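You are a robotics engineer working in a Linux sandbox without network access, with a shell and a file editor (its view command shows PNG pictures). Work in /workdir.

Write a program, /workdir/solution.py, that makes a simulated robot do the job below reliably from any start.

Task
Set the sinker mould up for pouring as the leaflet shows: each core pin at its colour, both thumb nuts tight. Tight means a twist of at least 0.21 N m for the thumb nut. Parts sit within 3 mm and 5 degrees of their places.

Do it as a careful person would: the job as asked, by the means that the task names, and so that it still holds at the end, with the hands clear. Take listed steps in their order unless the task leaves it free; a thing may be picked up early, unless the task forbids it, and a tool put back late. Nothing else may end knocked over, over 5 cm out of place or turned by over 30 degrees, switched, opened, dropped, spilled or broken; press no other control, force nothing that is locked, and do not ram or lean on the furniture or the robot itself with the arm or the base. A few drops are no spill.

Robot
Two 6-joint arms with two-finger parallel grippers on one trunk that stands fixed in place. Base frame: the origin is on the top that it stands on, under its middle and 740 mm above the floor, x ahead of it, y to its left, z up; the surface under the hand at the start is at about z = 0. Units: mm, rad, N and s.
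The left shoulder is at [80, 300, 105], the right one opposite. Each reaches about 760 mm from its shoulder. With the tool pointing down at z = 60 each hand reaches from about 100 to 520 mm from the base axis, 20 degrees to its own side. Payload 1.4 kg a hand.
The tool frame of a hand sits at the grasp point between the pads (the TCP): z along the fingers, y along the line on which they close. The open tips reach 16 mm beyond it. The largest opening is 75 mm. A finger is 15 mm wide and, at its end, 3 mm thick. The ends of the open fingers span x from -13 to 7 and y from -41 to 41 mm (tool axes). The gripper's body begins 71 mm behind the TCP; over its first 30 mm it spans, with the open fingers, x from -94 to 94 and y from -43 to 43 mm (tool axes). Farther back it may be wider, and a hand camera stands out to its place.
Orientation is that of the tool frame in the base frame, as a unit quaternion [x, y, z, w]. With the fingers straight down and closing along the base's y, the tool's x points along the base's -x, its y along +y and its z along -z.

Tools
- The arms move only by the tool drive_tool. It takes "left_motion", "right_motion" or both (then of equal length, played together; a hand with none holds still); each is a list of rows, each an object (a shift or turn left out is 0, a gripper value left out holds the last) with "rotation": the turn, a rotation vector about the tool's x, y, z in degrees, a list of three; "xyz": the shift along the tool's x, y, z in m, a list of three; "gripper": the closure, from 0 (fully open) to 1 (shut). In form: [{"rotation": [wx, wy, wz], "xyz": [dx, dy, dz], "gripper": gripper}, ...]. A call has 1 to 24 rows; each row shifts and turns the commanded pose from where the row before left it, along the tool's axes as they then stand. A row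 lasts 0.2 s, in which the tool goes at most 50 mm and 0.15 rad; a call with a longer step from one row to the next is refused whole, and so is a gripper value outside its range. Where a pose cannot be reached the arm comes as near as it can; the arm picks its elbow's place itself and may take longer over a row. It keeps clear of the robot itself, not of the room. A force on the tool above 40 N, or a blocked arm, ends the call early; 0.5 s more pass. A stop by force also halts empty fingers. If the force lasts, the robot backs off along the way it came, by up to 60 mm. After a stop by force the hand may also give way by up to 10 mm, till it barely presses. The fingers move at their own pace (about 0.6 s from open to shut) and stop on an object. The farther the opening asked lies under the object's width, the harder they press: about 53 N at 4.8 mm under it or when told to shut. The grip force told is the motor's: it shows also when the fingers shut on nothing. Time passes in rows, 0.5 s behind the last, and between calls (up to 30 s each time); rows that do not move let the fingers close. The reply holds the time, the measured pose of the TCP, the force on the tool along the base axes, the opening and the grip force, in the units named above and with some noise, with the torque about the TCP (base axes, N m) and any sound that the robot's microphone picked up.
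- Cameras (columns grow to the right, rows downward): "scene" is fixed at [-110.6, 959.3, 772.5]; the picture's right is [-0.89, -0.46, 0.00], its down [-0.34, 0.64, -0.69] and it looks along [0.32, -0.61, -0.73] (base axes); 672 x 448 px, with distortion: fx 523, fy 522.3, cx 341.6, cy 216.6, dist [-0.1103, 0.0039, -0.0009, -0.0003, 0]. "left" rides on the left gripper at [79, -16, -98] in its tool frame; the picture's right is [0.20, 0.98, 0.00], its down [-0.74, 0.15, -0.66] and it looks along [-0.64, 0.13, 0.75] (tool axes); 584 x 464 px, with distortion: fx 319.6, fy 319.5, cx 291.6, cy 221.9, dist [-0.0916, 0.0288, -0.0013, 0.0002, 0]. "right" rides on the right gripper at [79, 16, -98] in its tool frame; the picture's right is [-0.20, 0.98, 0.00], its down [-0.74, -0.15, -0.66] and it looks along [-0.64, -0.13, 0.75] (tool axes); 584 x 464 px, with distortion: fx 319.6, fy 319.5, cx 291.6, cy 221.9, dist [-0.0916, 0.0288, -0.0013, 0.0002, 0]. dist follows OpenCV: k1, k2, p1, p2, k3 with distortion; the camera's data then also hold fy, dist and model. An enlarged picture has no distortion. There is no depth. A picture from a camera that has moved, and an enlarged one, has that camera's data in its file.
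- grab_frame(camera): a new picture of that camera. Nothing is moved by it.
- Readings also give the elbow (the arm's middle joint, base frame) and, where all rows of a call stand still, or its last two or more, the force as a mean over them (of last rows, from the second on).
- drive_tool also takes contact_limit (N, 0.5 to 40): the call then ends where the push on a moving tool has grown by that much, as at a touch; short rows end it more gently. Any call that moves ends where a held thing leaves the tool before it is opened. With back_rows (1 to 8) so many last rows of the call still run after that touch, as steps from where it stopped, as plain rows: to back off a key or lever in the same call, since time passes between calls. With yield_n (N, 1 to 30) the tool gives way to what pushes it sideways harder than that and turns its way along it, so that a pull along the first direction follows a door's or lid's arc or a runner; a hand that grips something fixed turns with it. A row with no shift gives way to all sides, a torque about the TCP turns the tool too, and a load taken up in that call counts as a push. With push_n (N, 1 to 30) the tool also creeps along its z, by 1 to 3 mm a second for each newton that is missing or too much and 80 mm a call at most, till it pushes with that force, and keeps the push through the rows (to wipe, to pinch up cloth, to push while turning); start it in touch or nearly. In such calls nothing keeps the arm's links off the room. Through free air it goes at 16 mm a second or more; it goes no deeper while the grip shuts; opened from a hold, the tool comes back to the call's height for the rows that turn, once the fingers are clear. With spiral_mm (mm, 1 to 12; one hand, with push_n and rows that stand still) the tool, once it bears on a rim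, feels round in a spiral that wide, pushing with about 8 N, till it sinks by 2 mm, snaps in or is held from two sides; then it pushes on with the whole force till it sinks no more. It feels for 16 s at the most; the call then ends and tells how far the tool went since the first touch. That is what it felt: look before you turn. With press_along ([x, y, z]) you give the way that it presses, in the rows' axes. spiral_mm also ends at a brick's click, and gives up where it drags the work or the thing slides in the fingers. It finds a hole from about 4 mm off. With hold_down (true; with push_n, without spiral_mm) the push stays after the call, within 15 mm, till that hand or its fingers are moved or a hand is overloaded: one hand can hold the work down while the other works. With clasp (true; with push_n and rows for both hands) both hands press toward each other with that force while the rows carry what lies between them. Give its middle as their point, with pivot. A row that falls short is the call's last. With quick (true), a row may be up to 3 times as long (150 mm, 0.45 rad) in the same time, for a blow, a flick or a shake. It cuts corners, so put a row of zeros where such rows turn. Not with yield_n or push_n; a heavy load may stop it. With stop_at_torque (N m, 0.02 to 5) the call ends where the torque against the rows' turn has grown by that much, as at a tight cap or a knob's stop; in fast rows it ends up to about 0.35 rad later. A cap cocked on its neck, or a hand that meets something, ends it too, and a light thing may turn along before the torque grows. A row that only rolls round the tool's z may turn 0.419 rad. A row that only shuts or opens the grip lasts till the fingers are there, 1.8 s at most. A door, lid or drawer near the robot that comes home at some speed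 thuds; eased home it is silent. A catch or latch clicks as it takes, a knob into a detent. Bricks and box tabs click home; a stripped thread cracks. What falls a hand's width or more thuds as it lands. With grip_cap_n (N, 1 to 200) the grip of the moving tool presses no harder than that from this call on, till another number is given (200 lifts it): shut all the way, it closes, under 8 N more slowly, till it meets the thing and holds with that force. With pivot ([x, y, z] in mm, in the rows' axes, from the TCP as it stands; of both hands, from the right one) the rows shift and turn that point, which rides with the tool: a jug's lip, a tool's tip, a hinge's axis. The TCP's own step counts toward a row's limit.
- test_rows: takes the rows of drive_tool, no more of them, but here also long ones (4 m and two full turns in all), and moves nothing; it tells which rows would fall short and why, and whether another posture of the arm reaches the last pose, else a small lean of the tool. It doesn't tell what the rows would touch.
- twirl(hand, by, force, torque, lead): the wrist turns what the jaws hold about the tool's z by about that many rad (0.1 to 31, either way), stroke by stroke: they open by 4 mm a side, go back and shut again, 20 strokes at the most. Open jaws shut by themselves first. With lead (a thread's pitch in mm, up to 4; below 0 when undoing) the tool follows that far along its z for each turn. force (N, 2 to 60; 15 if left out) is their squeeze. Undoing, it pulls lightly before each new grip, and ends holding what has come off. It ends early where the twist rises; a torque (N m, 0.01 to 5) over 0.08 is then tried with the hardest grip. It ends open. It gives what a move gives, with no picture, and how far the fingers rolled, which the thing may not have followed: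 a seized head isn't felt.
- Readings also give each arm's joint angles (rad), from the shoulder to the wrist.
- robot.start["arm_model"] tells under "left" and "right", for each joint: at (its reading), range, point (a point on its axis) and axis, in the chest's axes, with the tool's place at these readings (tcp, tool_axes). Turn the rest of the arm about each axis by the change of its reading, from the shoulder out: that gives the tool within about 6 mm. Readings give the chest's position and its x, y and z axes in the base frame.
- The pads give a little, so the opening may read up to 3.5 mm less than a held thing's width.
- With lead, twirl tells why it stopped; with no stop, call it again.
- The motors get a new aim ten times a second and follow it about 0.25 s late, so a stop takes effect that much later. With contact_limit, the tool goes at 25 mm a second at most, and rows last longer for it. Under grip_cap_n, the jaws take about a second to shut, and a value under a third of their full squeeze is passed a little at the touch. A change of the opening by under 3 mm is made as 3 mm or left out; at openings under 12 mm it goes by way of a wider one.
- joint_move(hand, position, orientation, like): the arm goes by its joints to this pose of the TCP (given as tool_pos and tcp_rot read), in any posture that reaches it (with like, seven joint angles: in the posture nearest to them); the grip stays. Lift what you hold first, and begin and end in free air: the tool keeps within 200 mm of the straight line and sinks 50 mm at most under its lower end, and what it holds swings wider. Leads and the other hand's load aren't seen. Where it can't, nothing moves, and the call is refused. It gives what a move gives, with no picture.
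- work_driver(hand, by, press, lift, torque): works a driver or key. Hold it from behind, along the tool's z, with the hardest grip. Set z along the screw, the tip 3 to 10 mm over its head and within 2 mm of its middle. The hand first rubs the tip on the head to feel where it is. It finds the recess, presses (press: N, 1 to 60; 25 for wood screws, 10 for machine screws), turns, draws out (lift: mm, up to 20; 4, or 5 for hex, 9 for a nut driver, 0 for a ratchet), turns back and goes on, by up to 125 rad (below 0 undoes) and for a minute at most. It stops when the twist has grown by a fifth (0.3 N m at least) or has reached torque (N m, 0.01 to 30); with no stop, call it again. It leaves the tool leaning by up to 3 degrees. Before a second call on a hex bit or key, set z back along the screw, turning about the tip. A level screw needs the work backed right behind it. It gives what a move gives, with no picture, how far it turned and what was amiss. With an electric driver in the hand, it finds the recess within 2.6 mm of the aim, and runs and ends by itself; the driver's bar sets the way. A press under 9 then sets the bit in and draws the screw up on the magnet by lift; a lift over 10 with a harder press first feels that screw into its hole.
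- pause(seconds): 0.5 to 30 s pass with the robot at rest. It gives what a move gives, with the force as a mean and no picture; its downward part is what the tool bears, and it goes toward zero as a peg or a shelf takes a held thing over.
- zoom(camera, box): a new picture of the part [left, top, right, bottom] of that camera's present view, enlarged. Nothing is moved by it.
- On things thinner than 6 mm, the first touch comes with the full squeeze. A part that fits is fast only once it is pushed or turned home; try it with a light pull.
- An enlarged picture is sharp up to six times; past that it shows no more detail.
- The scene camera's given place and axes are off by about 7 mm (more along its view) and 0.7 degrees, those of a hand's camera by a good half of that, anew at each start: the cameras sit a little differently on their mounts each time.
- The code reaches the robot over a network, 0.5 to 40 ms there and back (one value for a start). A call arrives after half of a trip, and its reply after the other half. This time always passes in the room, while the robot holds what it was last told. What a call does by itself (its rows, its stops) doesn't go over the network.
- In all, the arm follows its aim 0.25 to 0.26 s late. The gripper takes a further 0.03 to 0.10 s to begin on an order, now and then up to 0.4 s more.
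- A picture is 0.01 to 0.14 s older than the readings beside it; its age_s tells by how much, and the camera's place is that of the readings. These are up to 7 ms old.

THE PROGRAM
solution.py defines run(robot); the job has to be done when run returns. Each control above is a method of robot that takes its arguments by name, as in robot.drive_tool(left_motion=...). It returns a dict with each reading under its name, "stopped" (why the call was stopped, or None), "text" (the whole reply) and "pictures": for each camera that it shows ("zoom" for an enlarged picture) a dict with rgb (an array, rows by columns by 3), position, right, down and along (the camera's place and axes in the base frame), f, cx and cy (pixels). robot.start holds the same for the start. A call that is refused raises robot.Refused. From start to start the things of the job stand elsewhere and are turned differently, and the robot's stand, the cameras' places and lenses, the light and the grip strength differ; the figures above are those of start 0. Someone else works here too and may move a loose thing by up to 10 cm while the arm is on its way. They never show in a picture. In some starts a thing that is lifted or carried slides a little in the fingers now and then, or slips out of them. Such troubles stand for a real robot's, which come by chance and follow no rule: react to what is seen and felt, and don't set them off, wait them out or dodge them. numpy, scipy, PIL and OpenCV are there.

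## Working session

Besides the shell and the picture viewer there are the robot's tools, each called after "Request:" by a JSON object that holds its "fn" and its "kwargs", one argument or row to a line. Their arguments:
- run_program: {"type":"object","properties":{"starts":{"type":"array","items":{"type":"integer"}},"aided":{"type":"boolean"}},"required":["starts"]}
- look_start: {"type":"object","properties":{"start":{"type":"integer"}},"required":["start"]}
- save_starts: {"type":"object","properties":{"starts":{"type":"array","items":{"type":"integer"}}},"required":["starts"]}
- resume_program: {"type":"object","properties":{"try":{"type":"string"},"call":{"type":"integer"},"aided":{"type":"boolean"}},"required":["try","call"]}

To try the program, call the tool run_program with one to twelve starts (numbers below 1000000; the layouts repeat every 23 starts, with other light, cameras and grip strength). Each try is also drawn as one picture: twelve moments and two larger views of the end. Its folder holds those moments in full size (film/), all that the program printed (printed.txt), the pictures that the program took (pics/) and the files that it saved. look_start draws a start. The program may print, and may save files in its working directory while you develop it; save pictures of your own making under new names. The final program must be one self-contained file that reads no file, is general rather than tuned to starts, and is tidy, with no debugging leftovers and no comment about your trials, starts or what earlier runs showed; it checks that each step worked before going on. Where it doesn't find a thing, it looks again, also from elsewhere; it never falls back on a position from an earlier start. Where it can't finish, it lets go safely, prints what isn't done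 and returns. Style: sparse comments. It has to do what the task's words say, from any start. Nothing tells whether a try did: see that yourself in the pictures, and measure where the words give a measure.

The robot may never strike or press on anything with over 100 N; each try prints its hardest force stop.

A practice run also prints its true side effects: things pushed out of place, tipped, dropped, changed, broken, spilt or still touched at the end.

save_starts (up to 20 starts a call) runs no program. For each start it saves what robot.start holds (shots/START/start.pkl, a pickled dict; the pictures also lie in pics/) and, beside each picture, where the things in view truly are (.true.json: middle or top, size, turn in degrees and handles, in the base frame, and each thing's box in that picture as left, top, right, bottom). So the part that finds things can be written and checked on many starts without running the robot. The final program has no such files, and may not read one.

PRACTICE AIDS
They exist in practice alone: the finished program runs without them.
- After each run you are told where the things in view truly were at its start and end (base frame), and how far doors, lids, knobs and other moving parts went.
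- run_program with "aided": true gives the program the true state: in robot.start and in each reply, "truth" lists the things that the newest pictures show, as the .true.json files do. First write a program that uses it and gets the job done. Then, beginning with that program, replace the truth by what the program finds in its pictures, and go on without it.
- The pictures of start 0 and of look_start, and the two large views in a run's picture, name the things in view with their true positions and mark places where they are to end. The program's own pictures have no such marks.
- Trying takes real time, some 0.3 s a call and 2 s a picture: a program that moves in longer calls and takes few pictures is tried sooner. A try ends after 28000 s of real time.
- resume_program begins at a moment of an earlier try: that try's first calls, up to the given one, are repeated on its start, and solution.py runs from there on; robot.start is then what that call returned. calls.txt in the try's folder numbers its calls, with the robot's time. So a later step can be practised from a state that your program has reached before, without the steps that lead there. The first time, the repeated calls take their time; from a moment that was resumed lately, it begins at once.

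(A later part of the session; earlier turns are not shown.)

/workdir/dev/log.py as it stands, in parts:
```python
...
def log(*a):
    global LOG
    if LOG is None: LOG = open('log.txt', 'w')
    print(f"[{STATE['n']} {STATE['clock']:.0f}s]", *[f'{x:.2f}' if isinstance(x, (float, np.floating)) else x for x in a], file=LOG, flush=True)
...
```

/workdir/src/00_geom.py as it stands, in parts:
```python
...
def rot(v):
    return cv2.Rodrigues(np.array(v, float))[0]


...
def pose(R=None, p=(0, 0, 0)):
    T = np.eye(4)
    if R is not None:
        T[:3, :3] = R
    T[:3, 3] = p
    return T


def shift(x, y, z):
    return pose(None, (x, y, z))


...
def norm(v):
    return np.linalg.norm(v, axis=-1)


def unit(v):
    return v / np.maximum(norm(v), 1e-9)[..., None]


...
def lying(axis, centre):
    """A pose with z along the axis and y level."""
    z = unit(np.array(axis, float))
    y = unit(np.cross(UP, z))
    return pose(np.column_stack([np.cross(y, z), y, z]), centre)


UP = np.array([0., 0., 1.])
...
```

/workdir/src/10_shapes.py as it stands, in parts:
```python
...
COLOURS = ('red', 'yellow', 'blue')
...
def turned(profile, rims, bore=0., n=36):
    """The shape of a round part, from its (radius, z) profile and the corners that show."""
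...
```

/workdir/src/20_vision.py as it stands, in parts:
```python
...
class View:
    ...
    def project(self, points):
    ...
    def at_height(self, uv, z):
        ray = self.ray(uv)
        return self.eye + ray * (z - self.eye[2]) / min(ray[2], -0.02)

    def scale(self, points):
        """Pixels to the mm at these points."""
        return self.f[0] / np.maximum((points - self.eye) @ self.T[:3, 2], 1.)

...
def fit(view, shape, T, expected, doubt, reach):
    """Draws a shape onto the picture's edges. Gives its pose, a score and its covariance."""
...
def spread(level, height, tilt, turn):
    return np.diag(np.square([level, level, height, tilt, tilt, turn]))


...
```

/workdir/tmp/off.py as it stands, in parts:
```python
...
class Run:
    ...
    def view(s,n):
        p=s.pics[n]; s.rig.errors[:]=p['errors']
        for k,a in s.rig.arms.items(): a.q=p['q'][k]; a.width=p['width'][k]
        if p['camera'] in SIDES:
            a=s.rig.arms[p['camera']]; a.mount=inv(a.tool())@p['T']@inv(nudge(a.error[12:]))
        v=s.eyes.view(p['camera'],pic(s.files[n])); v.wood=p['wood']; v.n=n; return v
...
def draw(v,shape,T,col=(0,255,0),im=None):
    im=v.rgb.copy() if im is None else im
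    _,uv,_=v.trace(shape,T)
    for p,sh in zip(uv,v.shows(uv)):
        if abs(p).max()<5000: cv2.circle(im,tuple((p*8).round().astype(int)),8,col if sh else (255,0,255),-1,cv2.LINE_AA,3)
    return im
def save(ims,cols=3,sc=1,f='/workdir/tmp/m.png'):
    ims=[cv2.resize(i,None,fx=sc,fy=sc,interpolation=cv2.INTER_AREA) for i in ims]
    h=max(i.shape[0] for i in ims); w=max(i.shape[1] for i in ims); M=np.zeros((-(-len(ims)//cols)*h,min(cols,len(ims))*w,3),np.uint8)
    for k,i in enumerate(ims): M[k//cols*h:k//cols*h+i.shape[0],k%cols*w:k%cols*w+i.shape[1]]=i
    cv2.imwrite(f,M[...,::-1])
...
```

View /workdir/tmp/m.png

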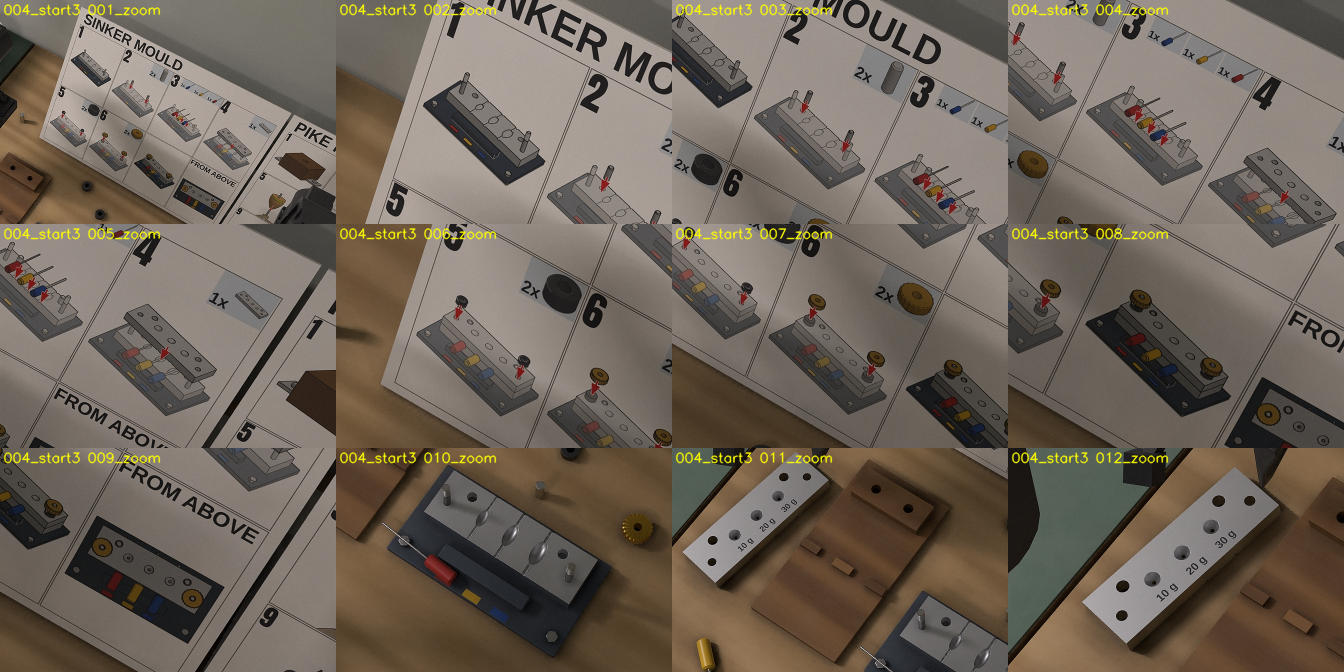

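```bash
cd /workdir; python - <<'E'
import cv2,numpy as np
a=cv2.imread('runs/004_start3/pics/004_zoom.png')[130:390,140:440]
b=cv2.imread('runs/004_start3/pics/008_zoom.png')[120:400,140:460]
cv2.imwrite('tmp/m.png',np.hstack([cv2.resize(cv2.convertScaleAbs(x,alpha=1.6),(800,700),interpolation=cv2.INTER_CUBIC) for x in (a,b)]))
E
```

```text
(no output)
```

View /workdir/tmp/m.png

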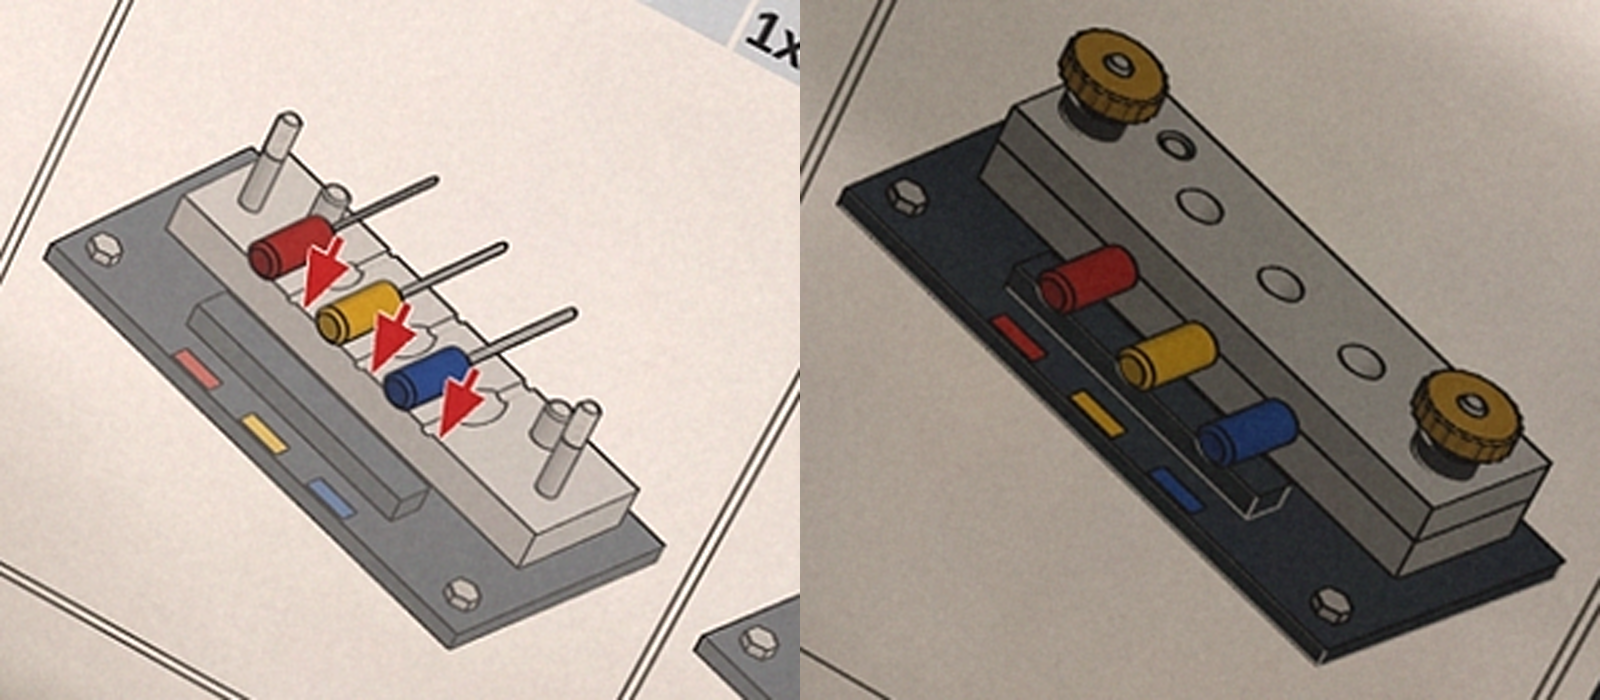

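```bash
cd /workdir; cat > tmp/t.py <<'E'
from off import *
import re
ims=[]
for d,ns in (('runs/014_start11',(265,305,326,350,310,331)),('runs/014_start17',(318,306)),('runs/014_start4',(513,))):
    r=Run(d)
    for n in ns:
        v=r.view(n); ims.append(v.rgb)
save(ims,3,0.9)
E
python tmp/t.py
```

```text
(no output)
```

View /workdir/tmp/m.png

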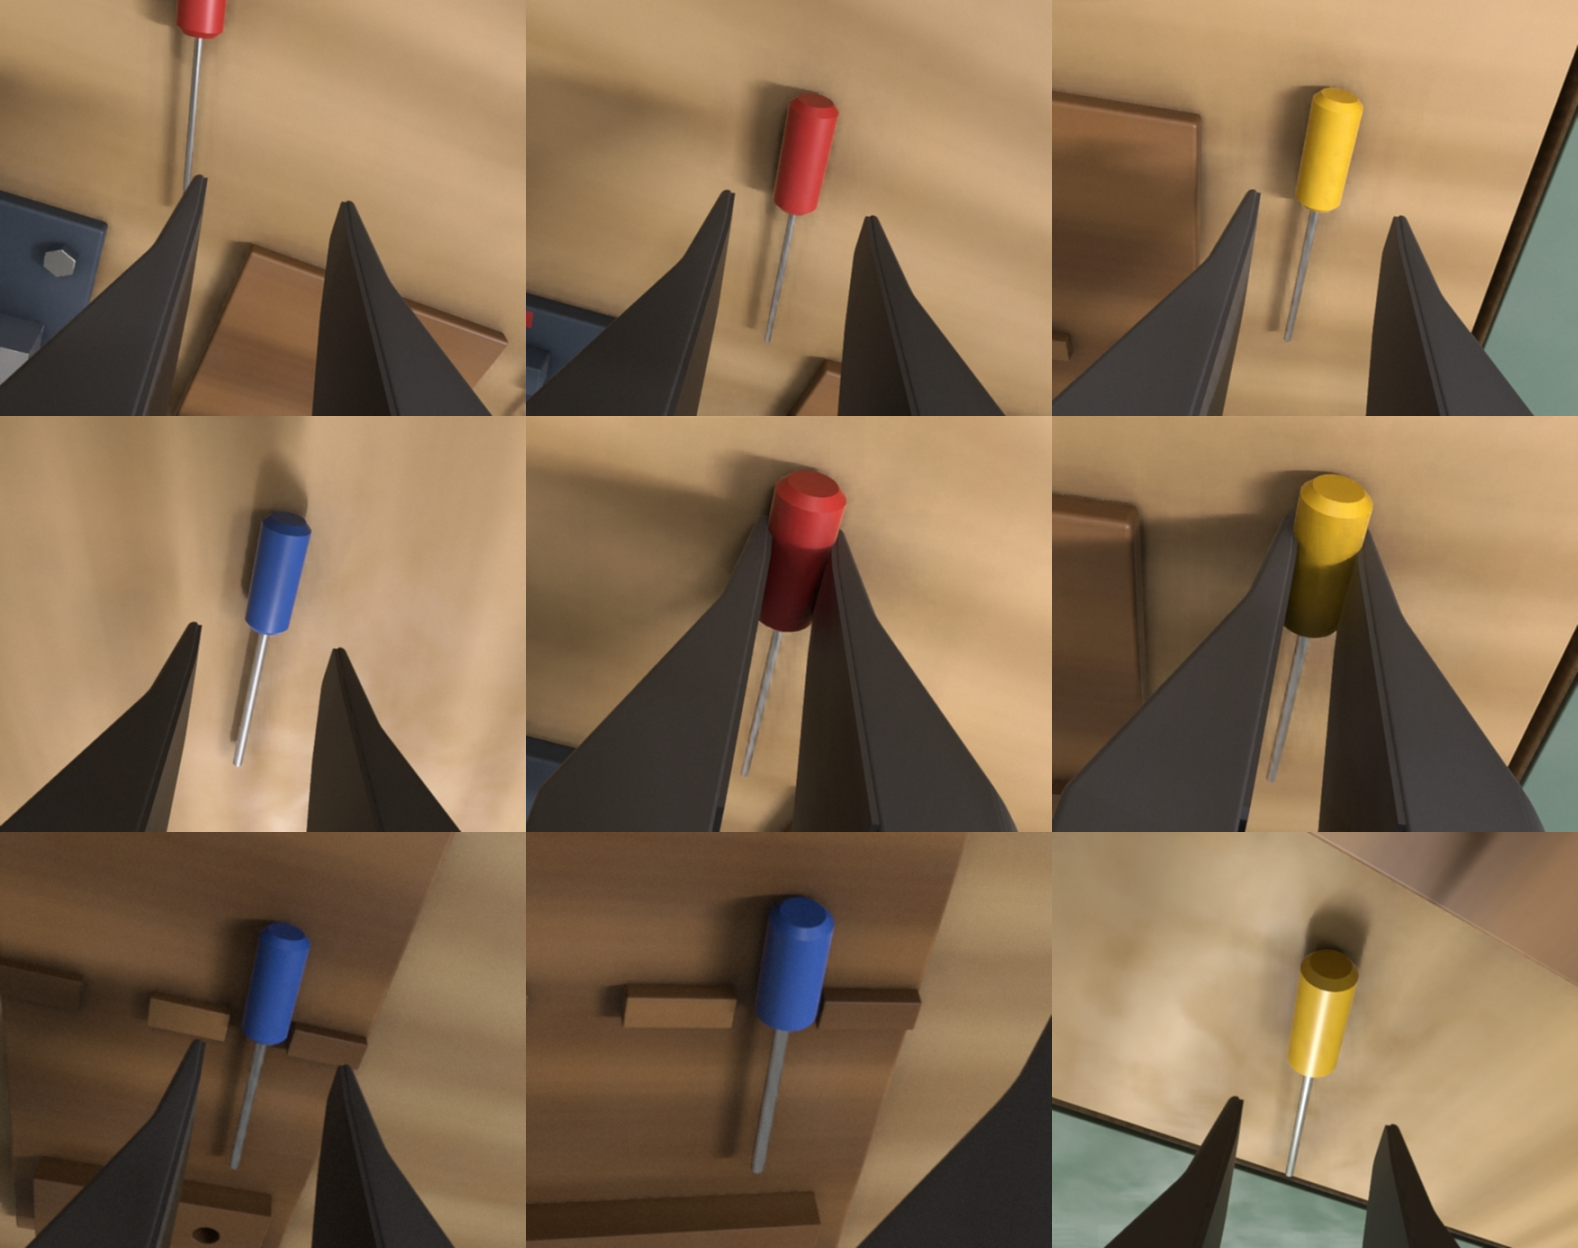

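```bash
cd /workdir; cat >> tmp/off.py <<'E'
import re
def examined(d, names, least=0.0, cam=None):
    r=Run(d); out=[]
    for l in open(d+'/log.txt'):
        m=re.match(r'\[(\d+) .*examine (\w+) (\w+)\[(.*?)\] z\[(.*?)\] s(\S+) -> \w+\[(.*?)\] z\[(.*?)\] s(\S+)',l)
        if m and m[3] in names and float(m[9])>=least and (cam is None or m[2] in cam):
            f=lambda s:np.array(s.split(),float)
            mk=lambda p,z: pose(rot(np.cross(UP,unit(z))),p) if z[2]>.8 else lying(z,p)
            out.append((r,int(m[1]),m[3],mk(f(m[4]),f(m[5])),mk(f(m[7]),f(m[8])),float(m[9])))
    return out
E
cat > tmp/t.py <<'E'
from off import *
from scipy.optimize import minimize
data=[]
for s in (4,5,11,17):
    for r,n,name,G,T,sc in examined(f'runs/014_start{s}',COLOURS,0.45,('left',)):
        v=r.view(n)
        if v.scale(T[:3,3])>3.5 and T[2,3]<8 and abs(T[2,2])<.05 and not any(d[1]==name and norm(d[0].eye-v.eye)<5 for d in data): data.append([v,name,T])
print(len(data),[d[1][0] for d in data])
def mk(p,name):
    L,br,bz,fr,fz,r0,r1,r2,tip=p; rs=(r0,r1,r2)[COLOURS.index(name)]
    return turned([(6.5-br,-17),(6.5,-17+bz),(6.5,L-17-fz),(6.5-fr,L-17),(rs,L-16.99),(rs,77-tip),(rs*.5,77)],(0,1,2,3,5),n=30)
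p=np.array([34,1.8,2,1,1,1.2,1.5,1.8,.7])
def sc(p,up=False):
    t=0
    for d in data:
        T,s,_=fit(d[0],mk(p,d[1]),d[2],d[2],spread(15,6,.08,.2),5 if up else 2); t+=s
        if up: d[2]=T
    return t/len(data)
for it in range(3):
    print(sc(p,True),p)
    for i in range(len(p)):
        xs=p[i]+np.linspace(-1,1,9)*(2,.7,.7,.8,.8,.3,.3,.3,.6)[i]/(1+it*.7); xs=xs[xs>0.02]
        ys=[sc(np.r_[p[:i],x,p[i+1:]]) for x in xs]; p[i]=xs[np.argmax(ys)]
print(sc(p,True),p)
for d in data: print(d[1],d[2][:3,3],d[2][2,2].round(3),end='; ')
ims=[]
for d in data[::max(1,len(data)//6)][:6]: ims.append(draw(d[0],mk(p,d[1]),d[2]))
save(ims,3,0.9)
E
time python tmp/t.py
```

```text
18 ['y', 'r', 'y', 'y', 'b', 'r', 'y', 'r', 'y', 'y', 'r', 'r', 'y', 'b', 'y', 'y', 'y', 'b']
0.4961487741117886 [34.   1.8  2.   1.   1.   1.2  1.5  1.8  0.7]
0.5612617251845493 [33.    1.98  2.    1.    1.    0.9   1.43  1.65  0.7 ]
0.5763702414318385 [32.71  1.98  2.    0.88  0.88  0.9   1.38  1.65  0.96]
0.5831501299136551 [32.5   2.05  1.93  1.22  0.72  0.87  1.32  1.68  0.9 ]
yellow [239.65 636.33  12.64] -0.021; red [152.69 587.18  11.47] 0.049; yellow [239.4  641.61  13.72] 0.017; yellow [210.88 666.62  17.99] -0.041; blue [ 90.53 589.04   9.83] -0.014; red [175.27 490.3    8.22] 0.027; yellow [212.17 660.82   6.  ] -0.005; red [173.13 485.99  10.33] 0.018; yellow [ 342.71 -160.85   29.75] 0.016; yellow [231.23 647.73  25.44] 0.098; red [126.03 473.81   7.67] 0.018; red [123.86 474.01  12.51] -0.035; yellow [211.37 666.24  14.81] -0.046; blue [ 88.63 588.66  12.71] -0.023; yellow [127.17 441.59  18.69] 0.081; yellow [119.55 448.18  11.88] -0.046; yellow [122.41 448.21  13.77] -0.051; blue [244.5  468.53  33.11] -0.059; 
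real	0m20.521s
user	0m20.438s
sys	0m0.212s
```

View /workdir/tmp/m.png

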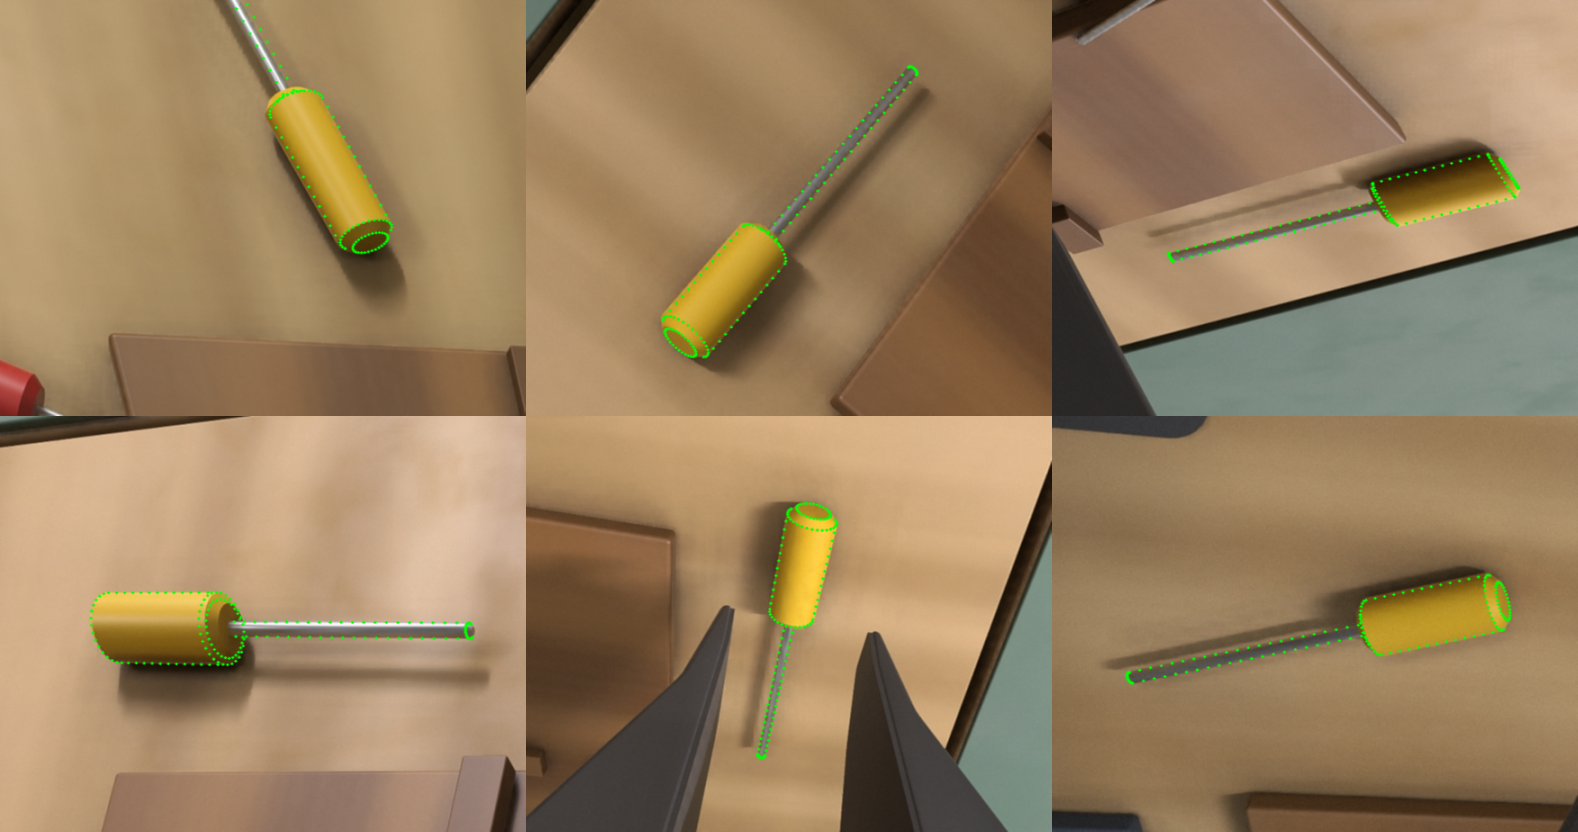

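```bash
cd /workdir; cat > tmp/t.py <<'E'
from off import *
data=[]
for s in (4,5,11,17):
    for r,n,name,G,T,sc in examined(f'runs/014_start{s}',COLOURS,0.45,('left',)):
        v=r.view(n)
        if v.scale(T[:3,3])>3.5 and T[2,3]<8 and abs(T[2,2])<.05 and T[1,3]>0 and not any(d[1]==name and norm(d[0].eye-v.eye)<5 for d in data):
            z=14.5 if (s,name) in((17,'blue'),(5,'yellow')) else 6.5
            data.append([v,name,lying(T[:3,2]*(1,1,0),v.at_height(v.project(T[:3,3]),z)),s])
def mk(p,name):
    L,br,bz,fr,fz,r0,r1,r2,tip,R,E=p; rs=(r0,r1,r2)[COLOURS.index(name)]
    return turned([(R-br,-17),(R,-17+bz),(R,L-17-fz),(R-fr,L-17),(rs,L-16.99),(rs,E-tip),(rs*.5,E)],(0,1,2,3,5),n=30)
p=np.array([34,2,2,2,2,1.,1.4,1.8,.7,6.5,77])
def sc(p,up=False):
    t=[]
    for d in data:
        T,s,_=fit(d[0],mk(p,d[1]),d[2],d[2],spread(15,.02,.0005,.2),7 if up else 2); t.append(s)
        if up: d[2]=T
    if up: print(np.array(t))
    return np.mean(t)
for it in range(3):
    print(sc(p,True),p)
    for i in range(len(p)):
        xs=p[i]+np.linspace(-1,1,9)*(1.5,.5,.5,.8,.8,.3,.3,.3,.6,.3,2)[i]/(1+it*.7); xs=xs[xs>0.02]
        ys=[sc(np.r_[p[:i],x,p[i+1:]]) for x in xs]; p[i]=xs[np.argmax(ys)]
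print(sc(p,True),p)
for d in data:
    T,s,c=fit(d[0],mk(p,d[1]),d[2],d[2],spread(15,6,.08,.2),5)
    print(d[3],d[1],T[2,3].round(1),np.sqrt(c[2,2]).round(1),T[2,2].round(3),round(s,2),end='; ')
ims=[]
for d in data[1::max(1,len(data)//6)][:6]: ims.append(draw(d[0],mk(p,d[1]),d[2]))
save(ims,3,0.9)
E
time python tmp/t.py
```

```text
[0.53 0.46 0.43 0.44 0.44 0.48 0.52 0.39 0.41 0.66 0.52 0.46 0.42 0.45 0.46 0.49 0.3 ]
0.4617839742398485 [34.   2.   2.   2.   2.   1.   1.4  1.8  0.7  6.5 77. ]
[0.42 0.51 0.36 0.46 0.59 0.51 0.61 0.39 0.56 0.69 0.65 0.55 0.61 0.47 0.67 0.73 0.5 ]
0.5464380378350999 [34.    1.62  2.12  2.    2.    0.93  1.4   1.8   0.1   6.8  75.5 ]
[0.71 0.53 0.42 0.63 0.58 0.6  0.59 0.36 0.64 0.68 0.7  0.68 0.61 0.56 0.73 0.83 0.6 ]
0.6139131337041253 [34.    1.85  2.05  1.76  1.88  0.93  1.44  1.8   0.28  6.98 76.09]
[0.77 0.59 0.45 0.61 0.63 0.61 0.63 0.37 0.71 0.67 0.72 0.71 0.63 0.57 0.76 0.82 0.66]
0.6418588860765534 [34.    2.    2.    1.93  2.05  0.96  1.44  1.8   0.28  7.01 76.09]
4 yellow 5.5 0.5 0.01 0.8; 4 red 7.9 0.3 0.044 0.74; 4 yellow 8.1 0.3 -0.001 0.52; 11 yellow 9.9 0.5 0.002 0.77; 11 blue 10.1 0.2 0.005 0.69; 11 red 4.5 0.4 0.018 0.63; 11 yellow 5.1 0.2 0.01 0.69; 11 red 5.7 0.3 0.02 0.57; 11 yellow 6.5 0.4 -0.012 0.74; 11 red 5.0 0.3 0.035 0.74; 11 red 6.4 0.3 0.011 0.74; 11 yellow 8.4 0.3 0.002 0.83; 11 blue 7.7 0.3 0.01 0.69; 17 yellow 7.4 0.3 -0.021 0.75; 17 yellow 7.2 0.3 -0.012 0.8; 17 yellow 6.4 0.3 0.001 0.82; 17 blue 15.6 0.5 -0.008 0.7; 
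real	0m25.503s
user	0m25.438s
sys	0m0.146s
```

View /workdir/tmp/m.png

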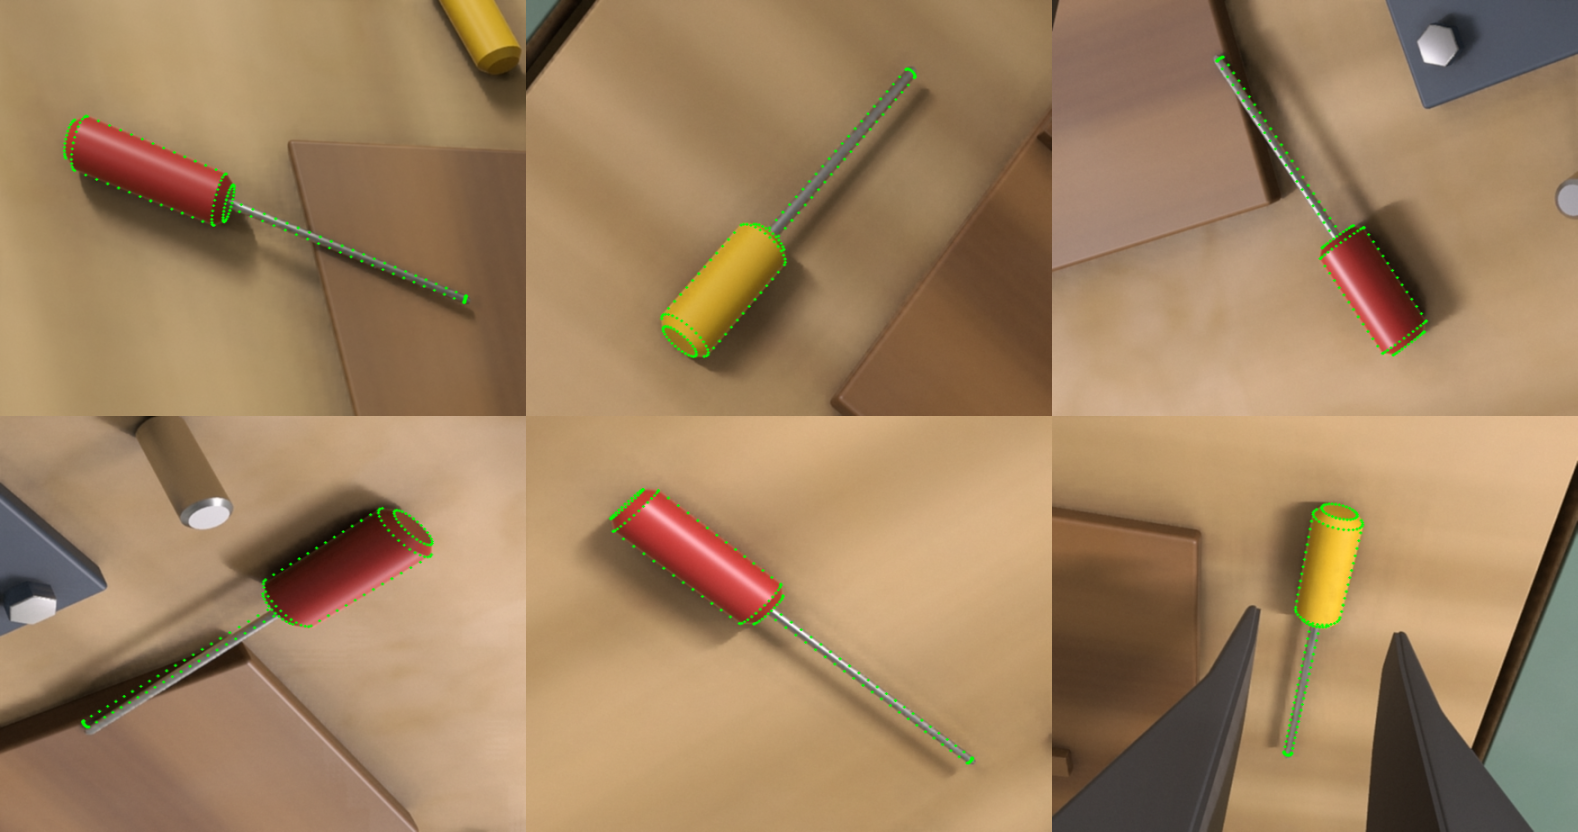

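```bash
cd /workdir; cat > tmp/t.py <<'E'
from off import *
ims=[]
M={'nut':(lambda p:turned([(9,-7.5),(9.01,p[0]-.01),(p[1],p[0]),(p[1],7.5-p[3]),(p[2],7.5)],(2,3,4),bore=p[4]),[-2.5,15.1,14,1,4.3],[1.5,.6,.6,.8,.4]),
   'spacer':(lambda p:turned([(p[1],-5),(p[0],-5+p[2]),(p[0],5-p[2]),(p[1],5)],(1,2,3),bore=p[3]),[10,9.2,.8,4.5],[.3,.6,.6,.3]),
   'dowel':(lambda p:turned([(p[1],-14),(p[0],-14+p[2]),(p[0],14-p[2]),(p[1],14)],(1,2,3),n=30),[5,3.8,1.2],[.3,.4,.5])}
for name,(mk,p,rng) in M.items():
    data=[]; p=np.array(p,float)
    for s in (4,5,11,17):
        for r,n,_,G,T,sc in examined(f'runs/014_start{s}',[name],0.5 if name=='nut' else .7,('left',)):
            v=r.view(n)
            if v.scale(T[:3,3])>4 and T[2,2]>.9 and not any(norm(d[2][:3,3]-T[:3,3])<9 and norm(d[0].eye-v.eye)<5 for d in data):
                data.append([v,name,shift(*T[:3,3]),s])
    def sc(p,up=False):
        t=[]
        for d in data:
            T,s,_=fit(d[0],mk(p),d[2],d[2],spread(15,.5,.005,.02),5 if up else 2); t.append(s)
            if up: d[2]=T
        if up==2: print(np.array(t))
        return np.mean(t)
    for it in range(3):
        sc(p,True)
        for i in range(len(p)):
            xs=p[i]+np.linspace(-1,1,9)*rng[i]/(1+it*.7)
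            ys=[sc(np.r_[p[:i],x,p[i+1:]]) for x in xs]; p[i]=xs[np.argmax(ys)]
    print(name,sc(p,2),p)
    for d in data[1::max(1,len(data)//3)][:3]:
        im=draw(d[0],mk(p),d[2]); ims.append(im[60:404,110:474])
save(ims,5,0.85)
E
time python tmp/t.py
```

```text
[0.65 0.54 0.64 0.61 0.54 0.55]
nut 0.5871771903417058 [-1.69 15.16 14.    1.32  4.3 ]
[0.83 0.73 0.76 0.69 0.75 0.8  0.67]
spacer 0.7479878230009629 [9.93 9.35 0.68 4.46]
[0.85 0.91 0.93 0.91 0.95 0.91 0.85 0.75 0.78 0.77]
dowel 0.8611386919126233 [5.   3.8  1.32]
real	0m11.789s
user	0m11.835s
sys	0m0.081s
```

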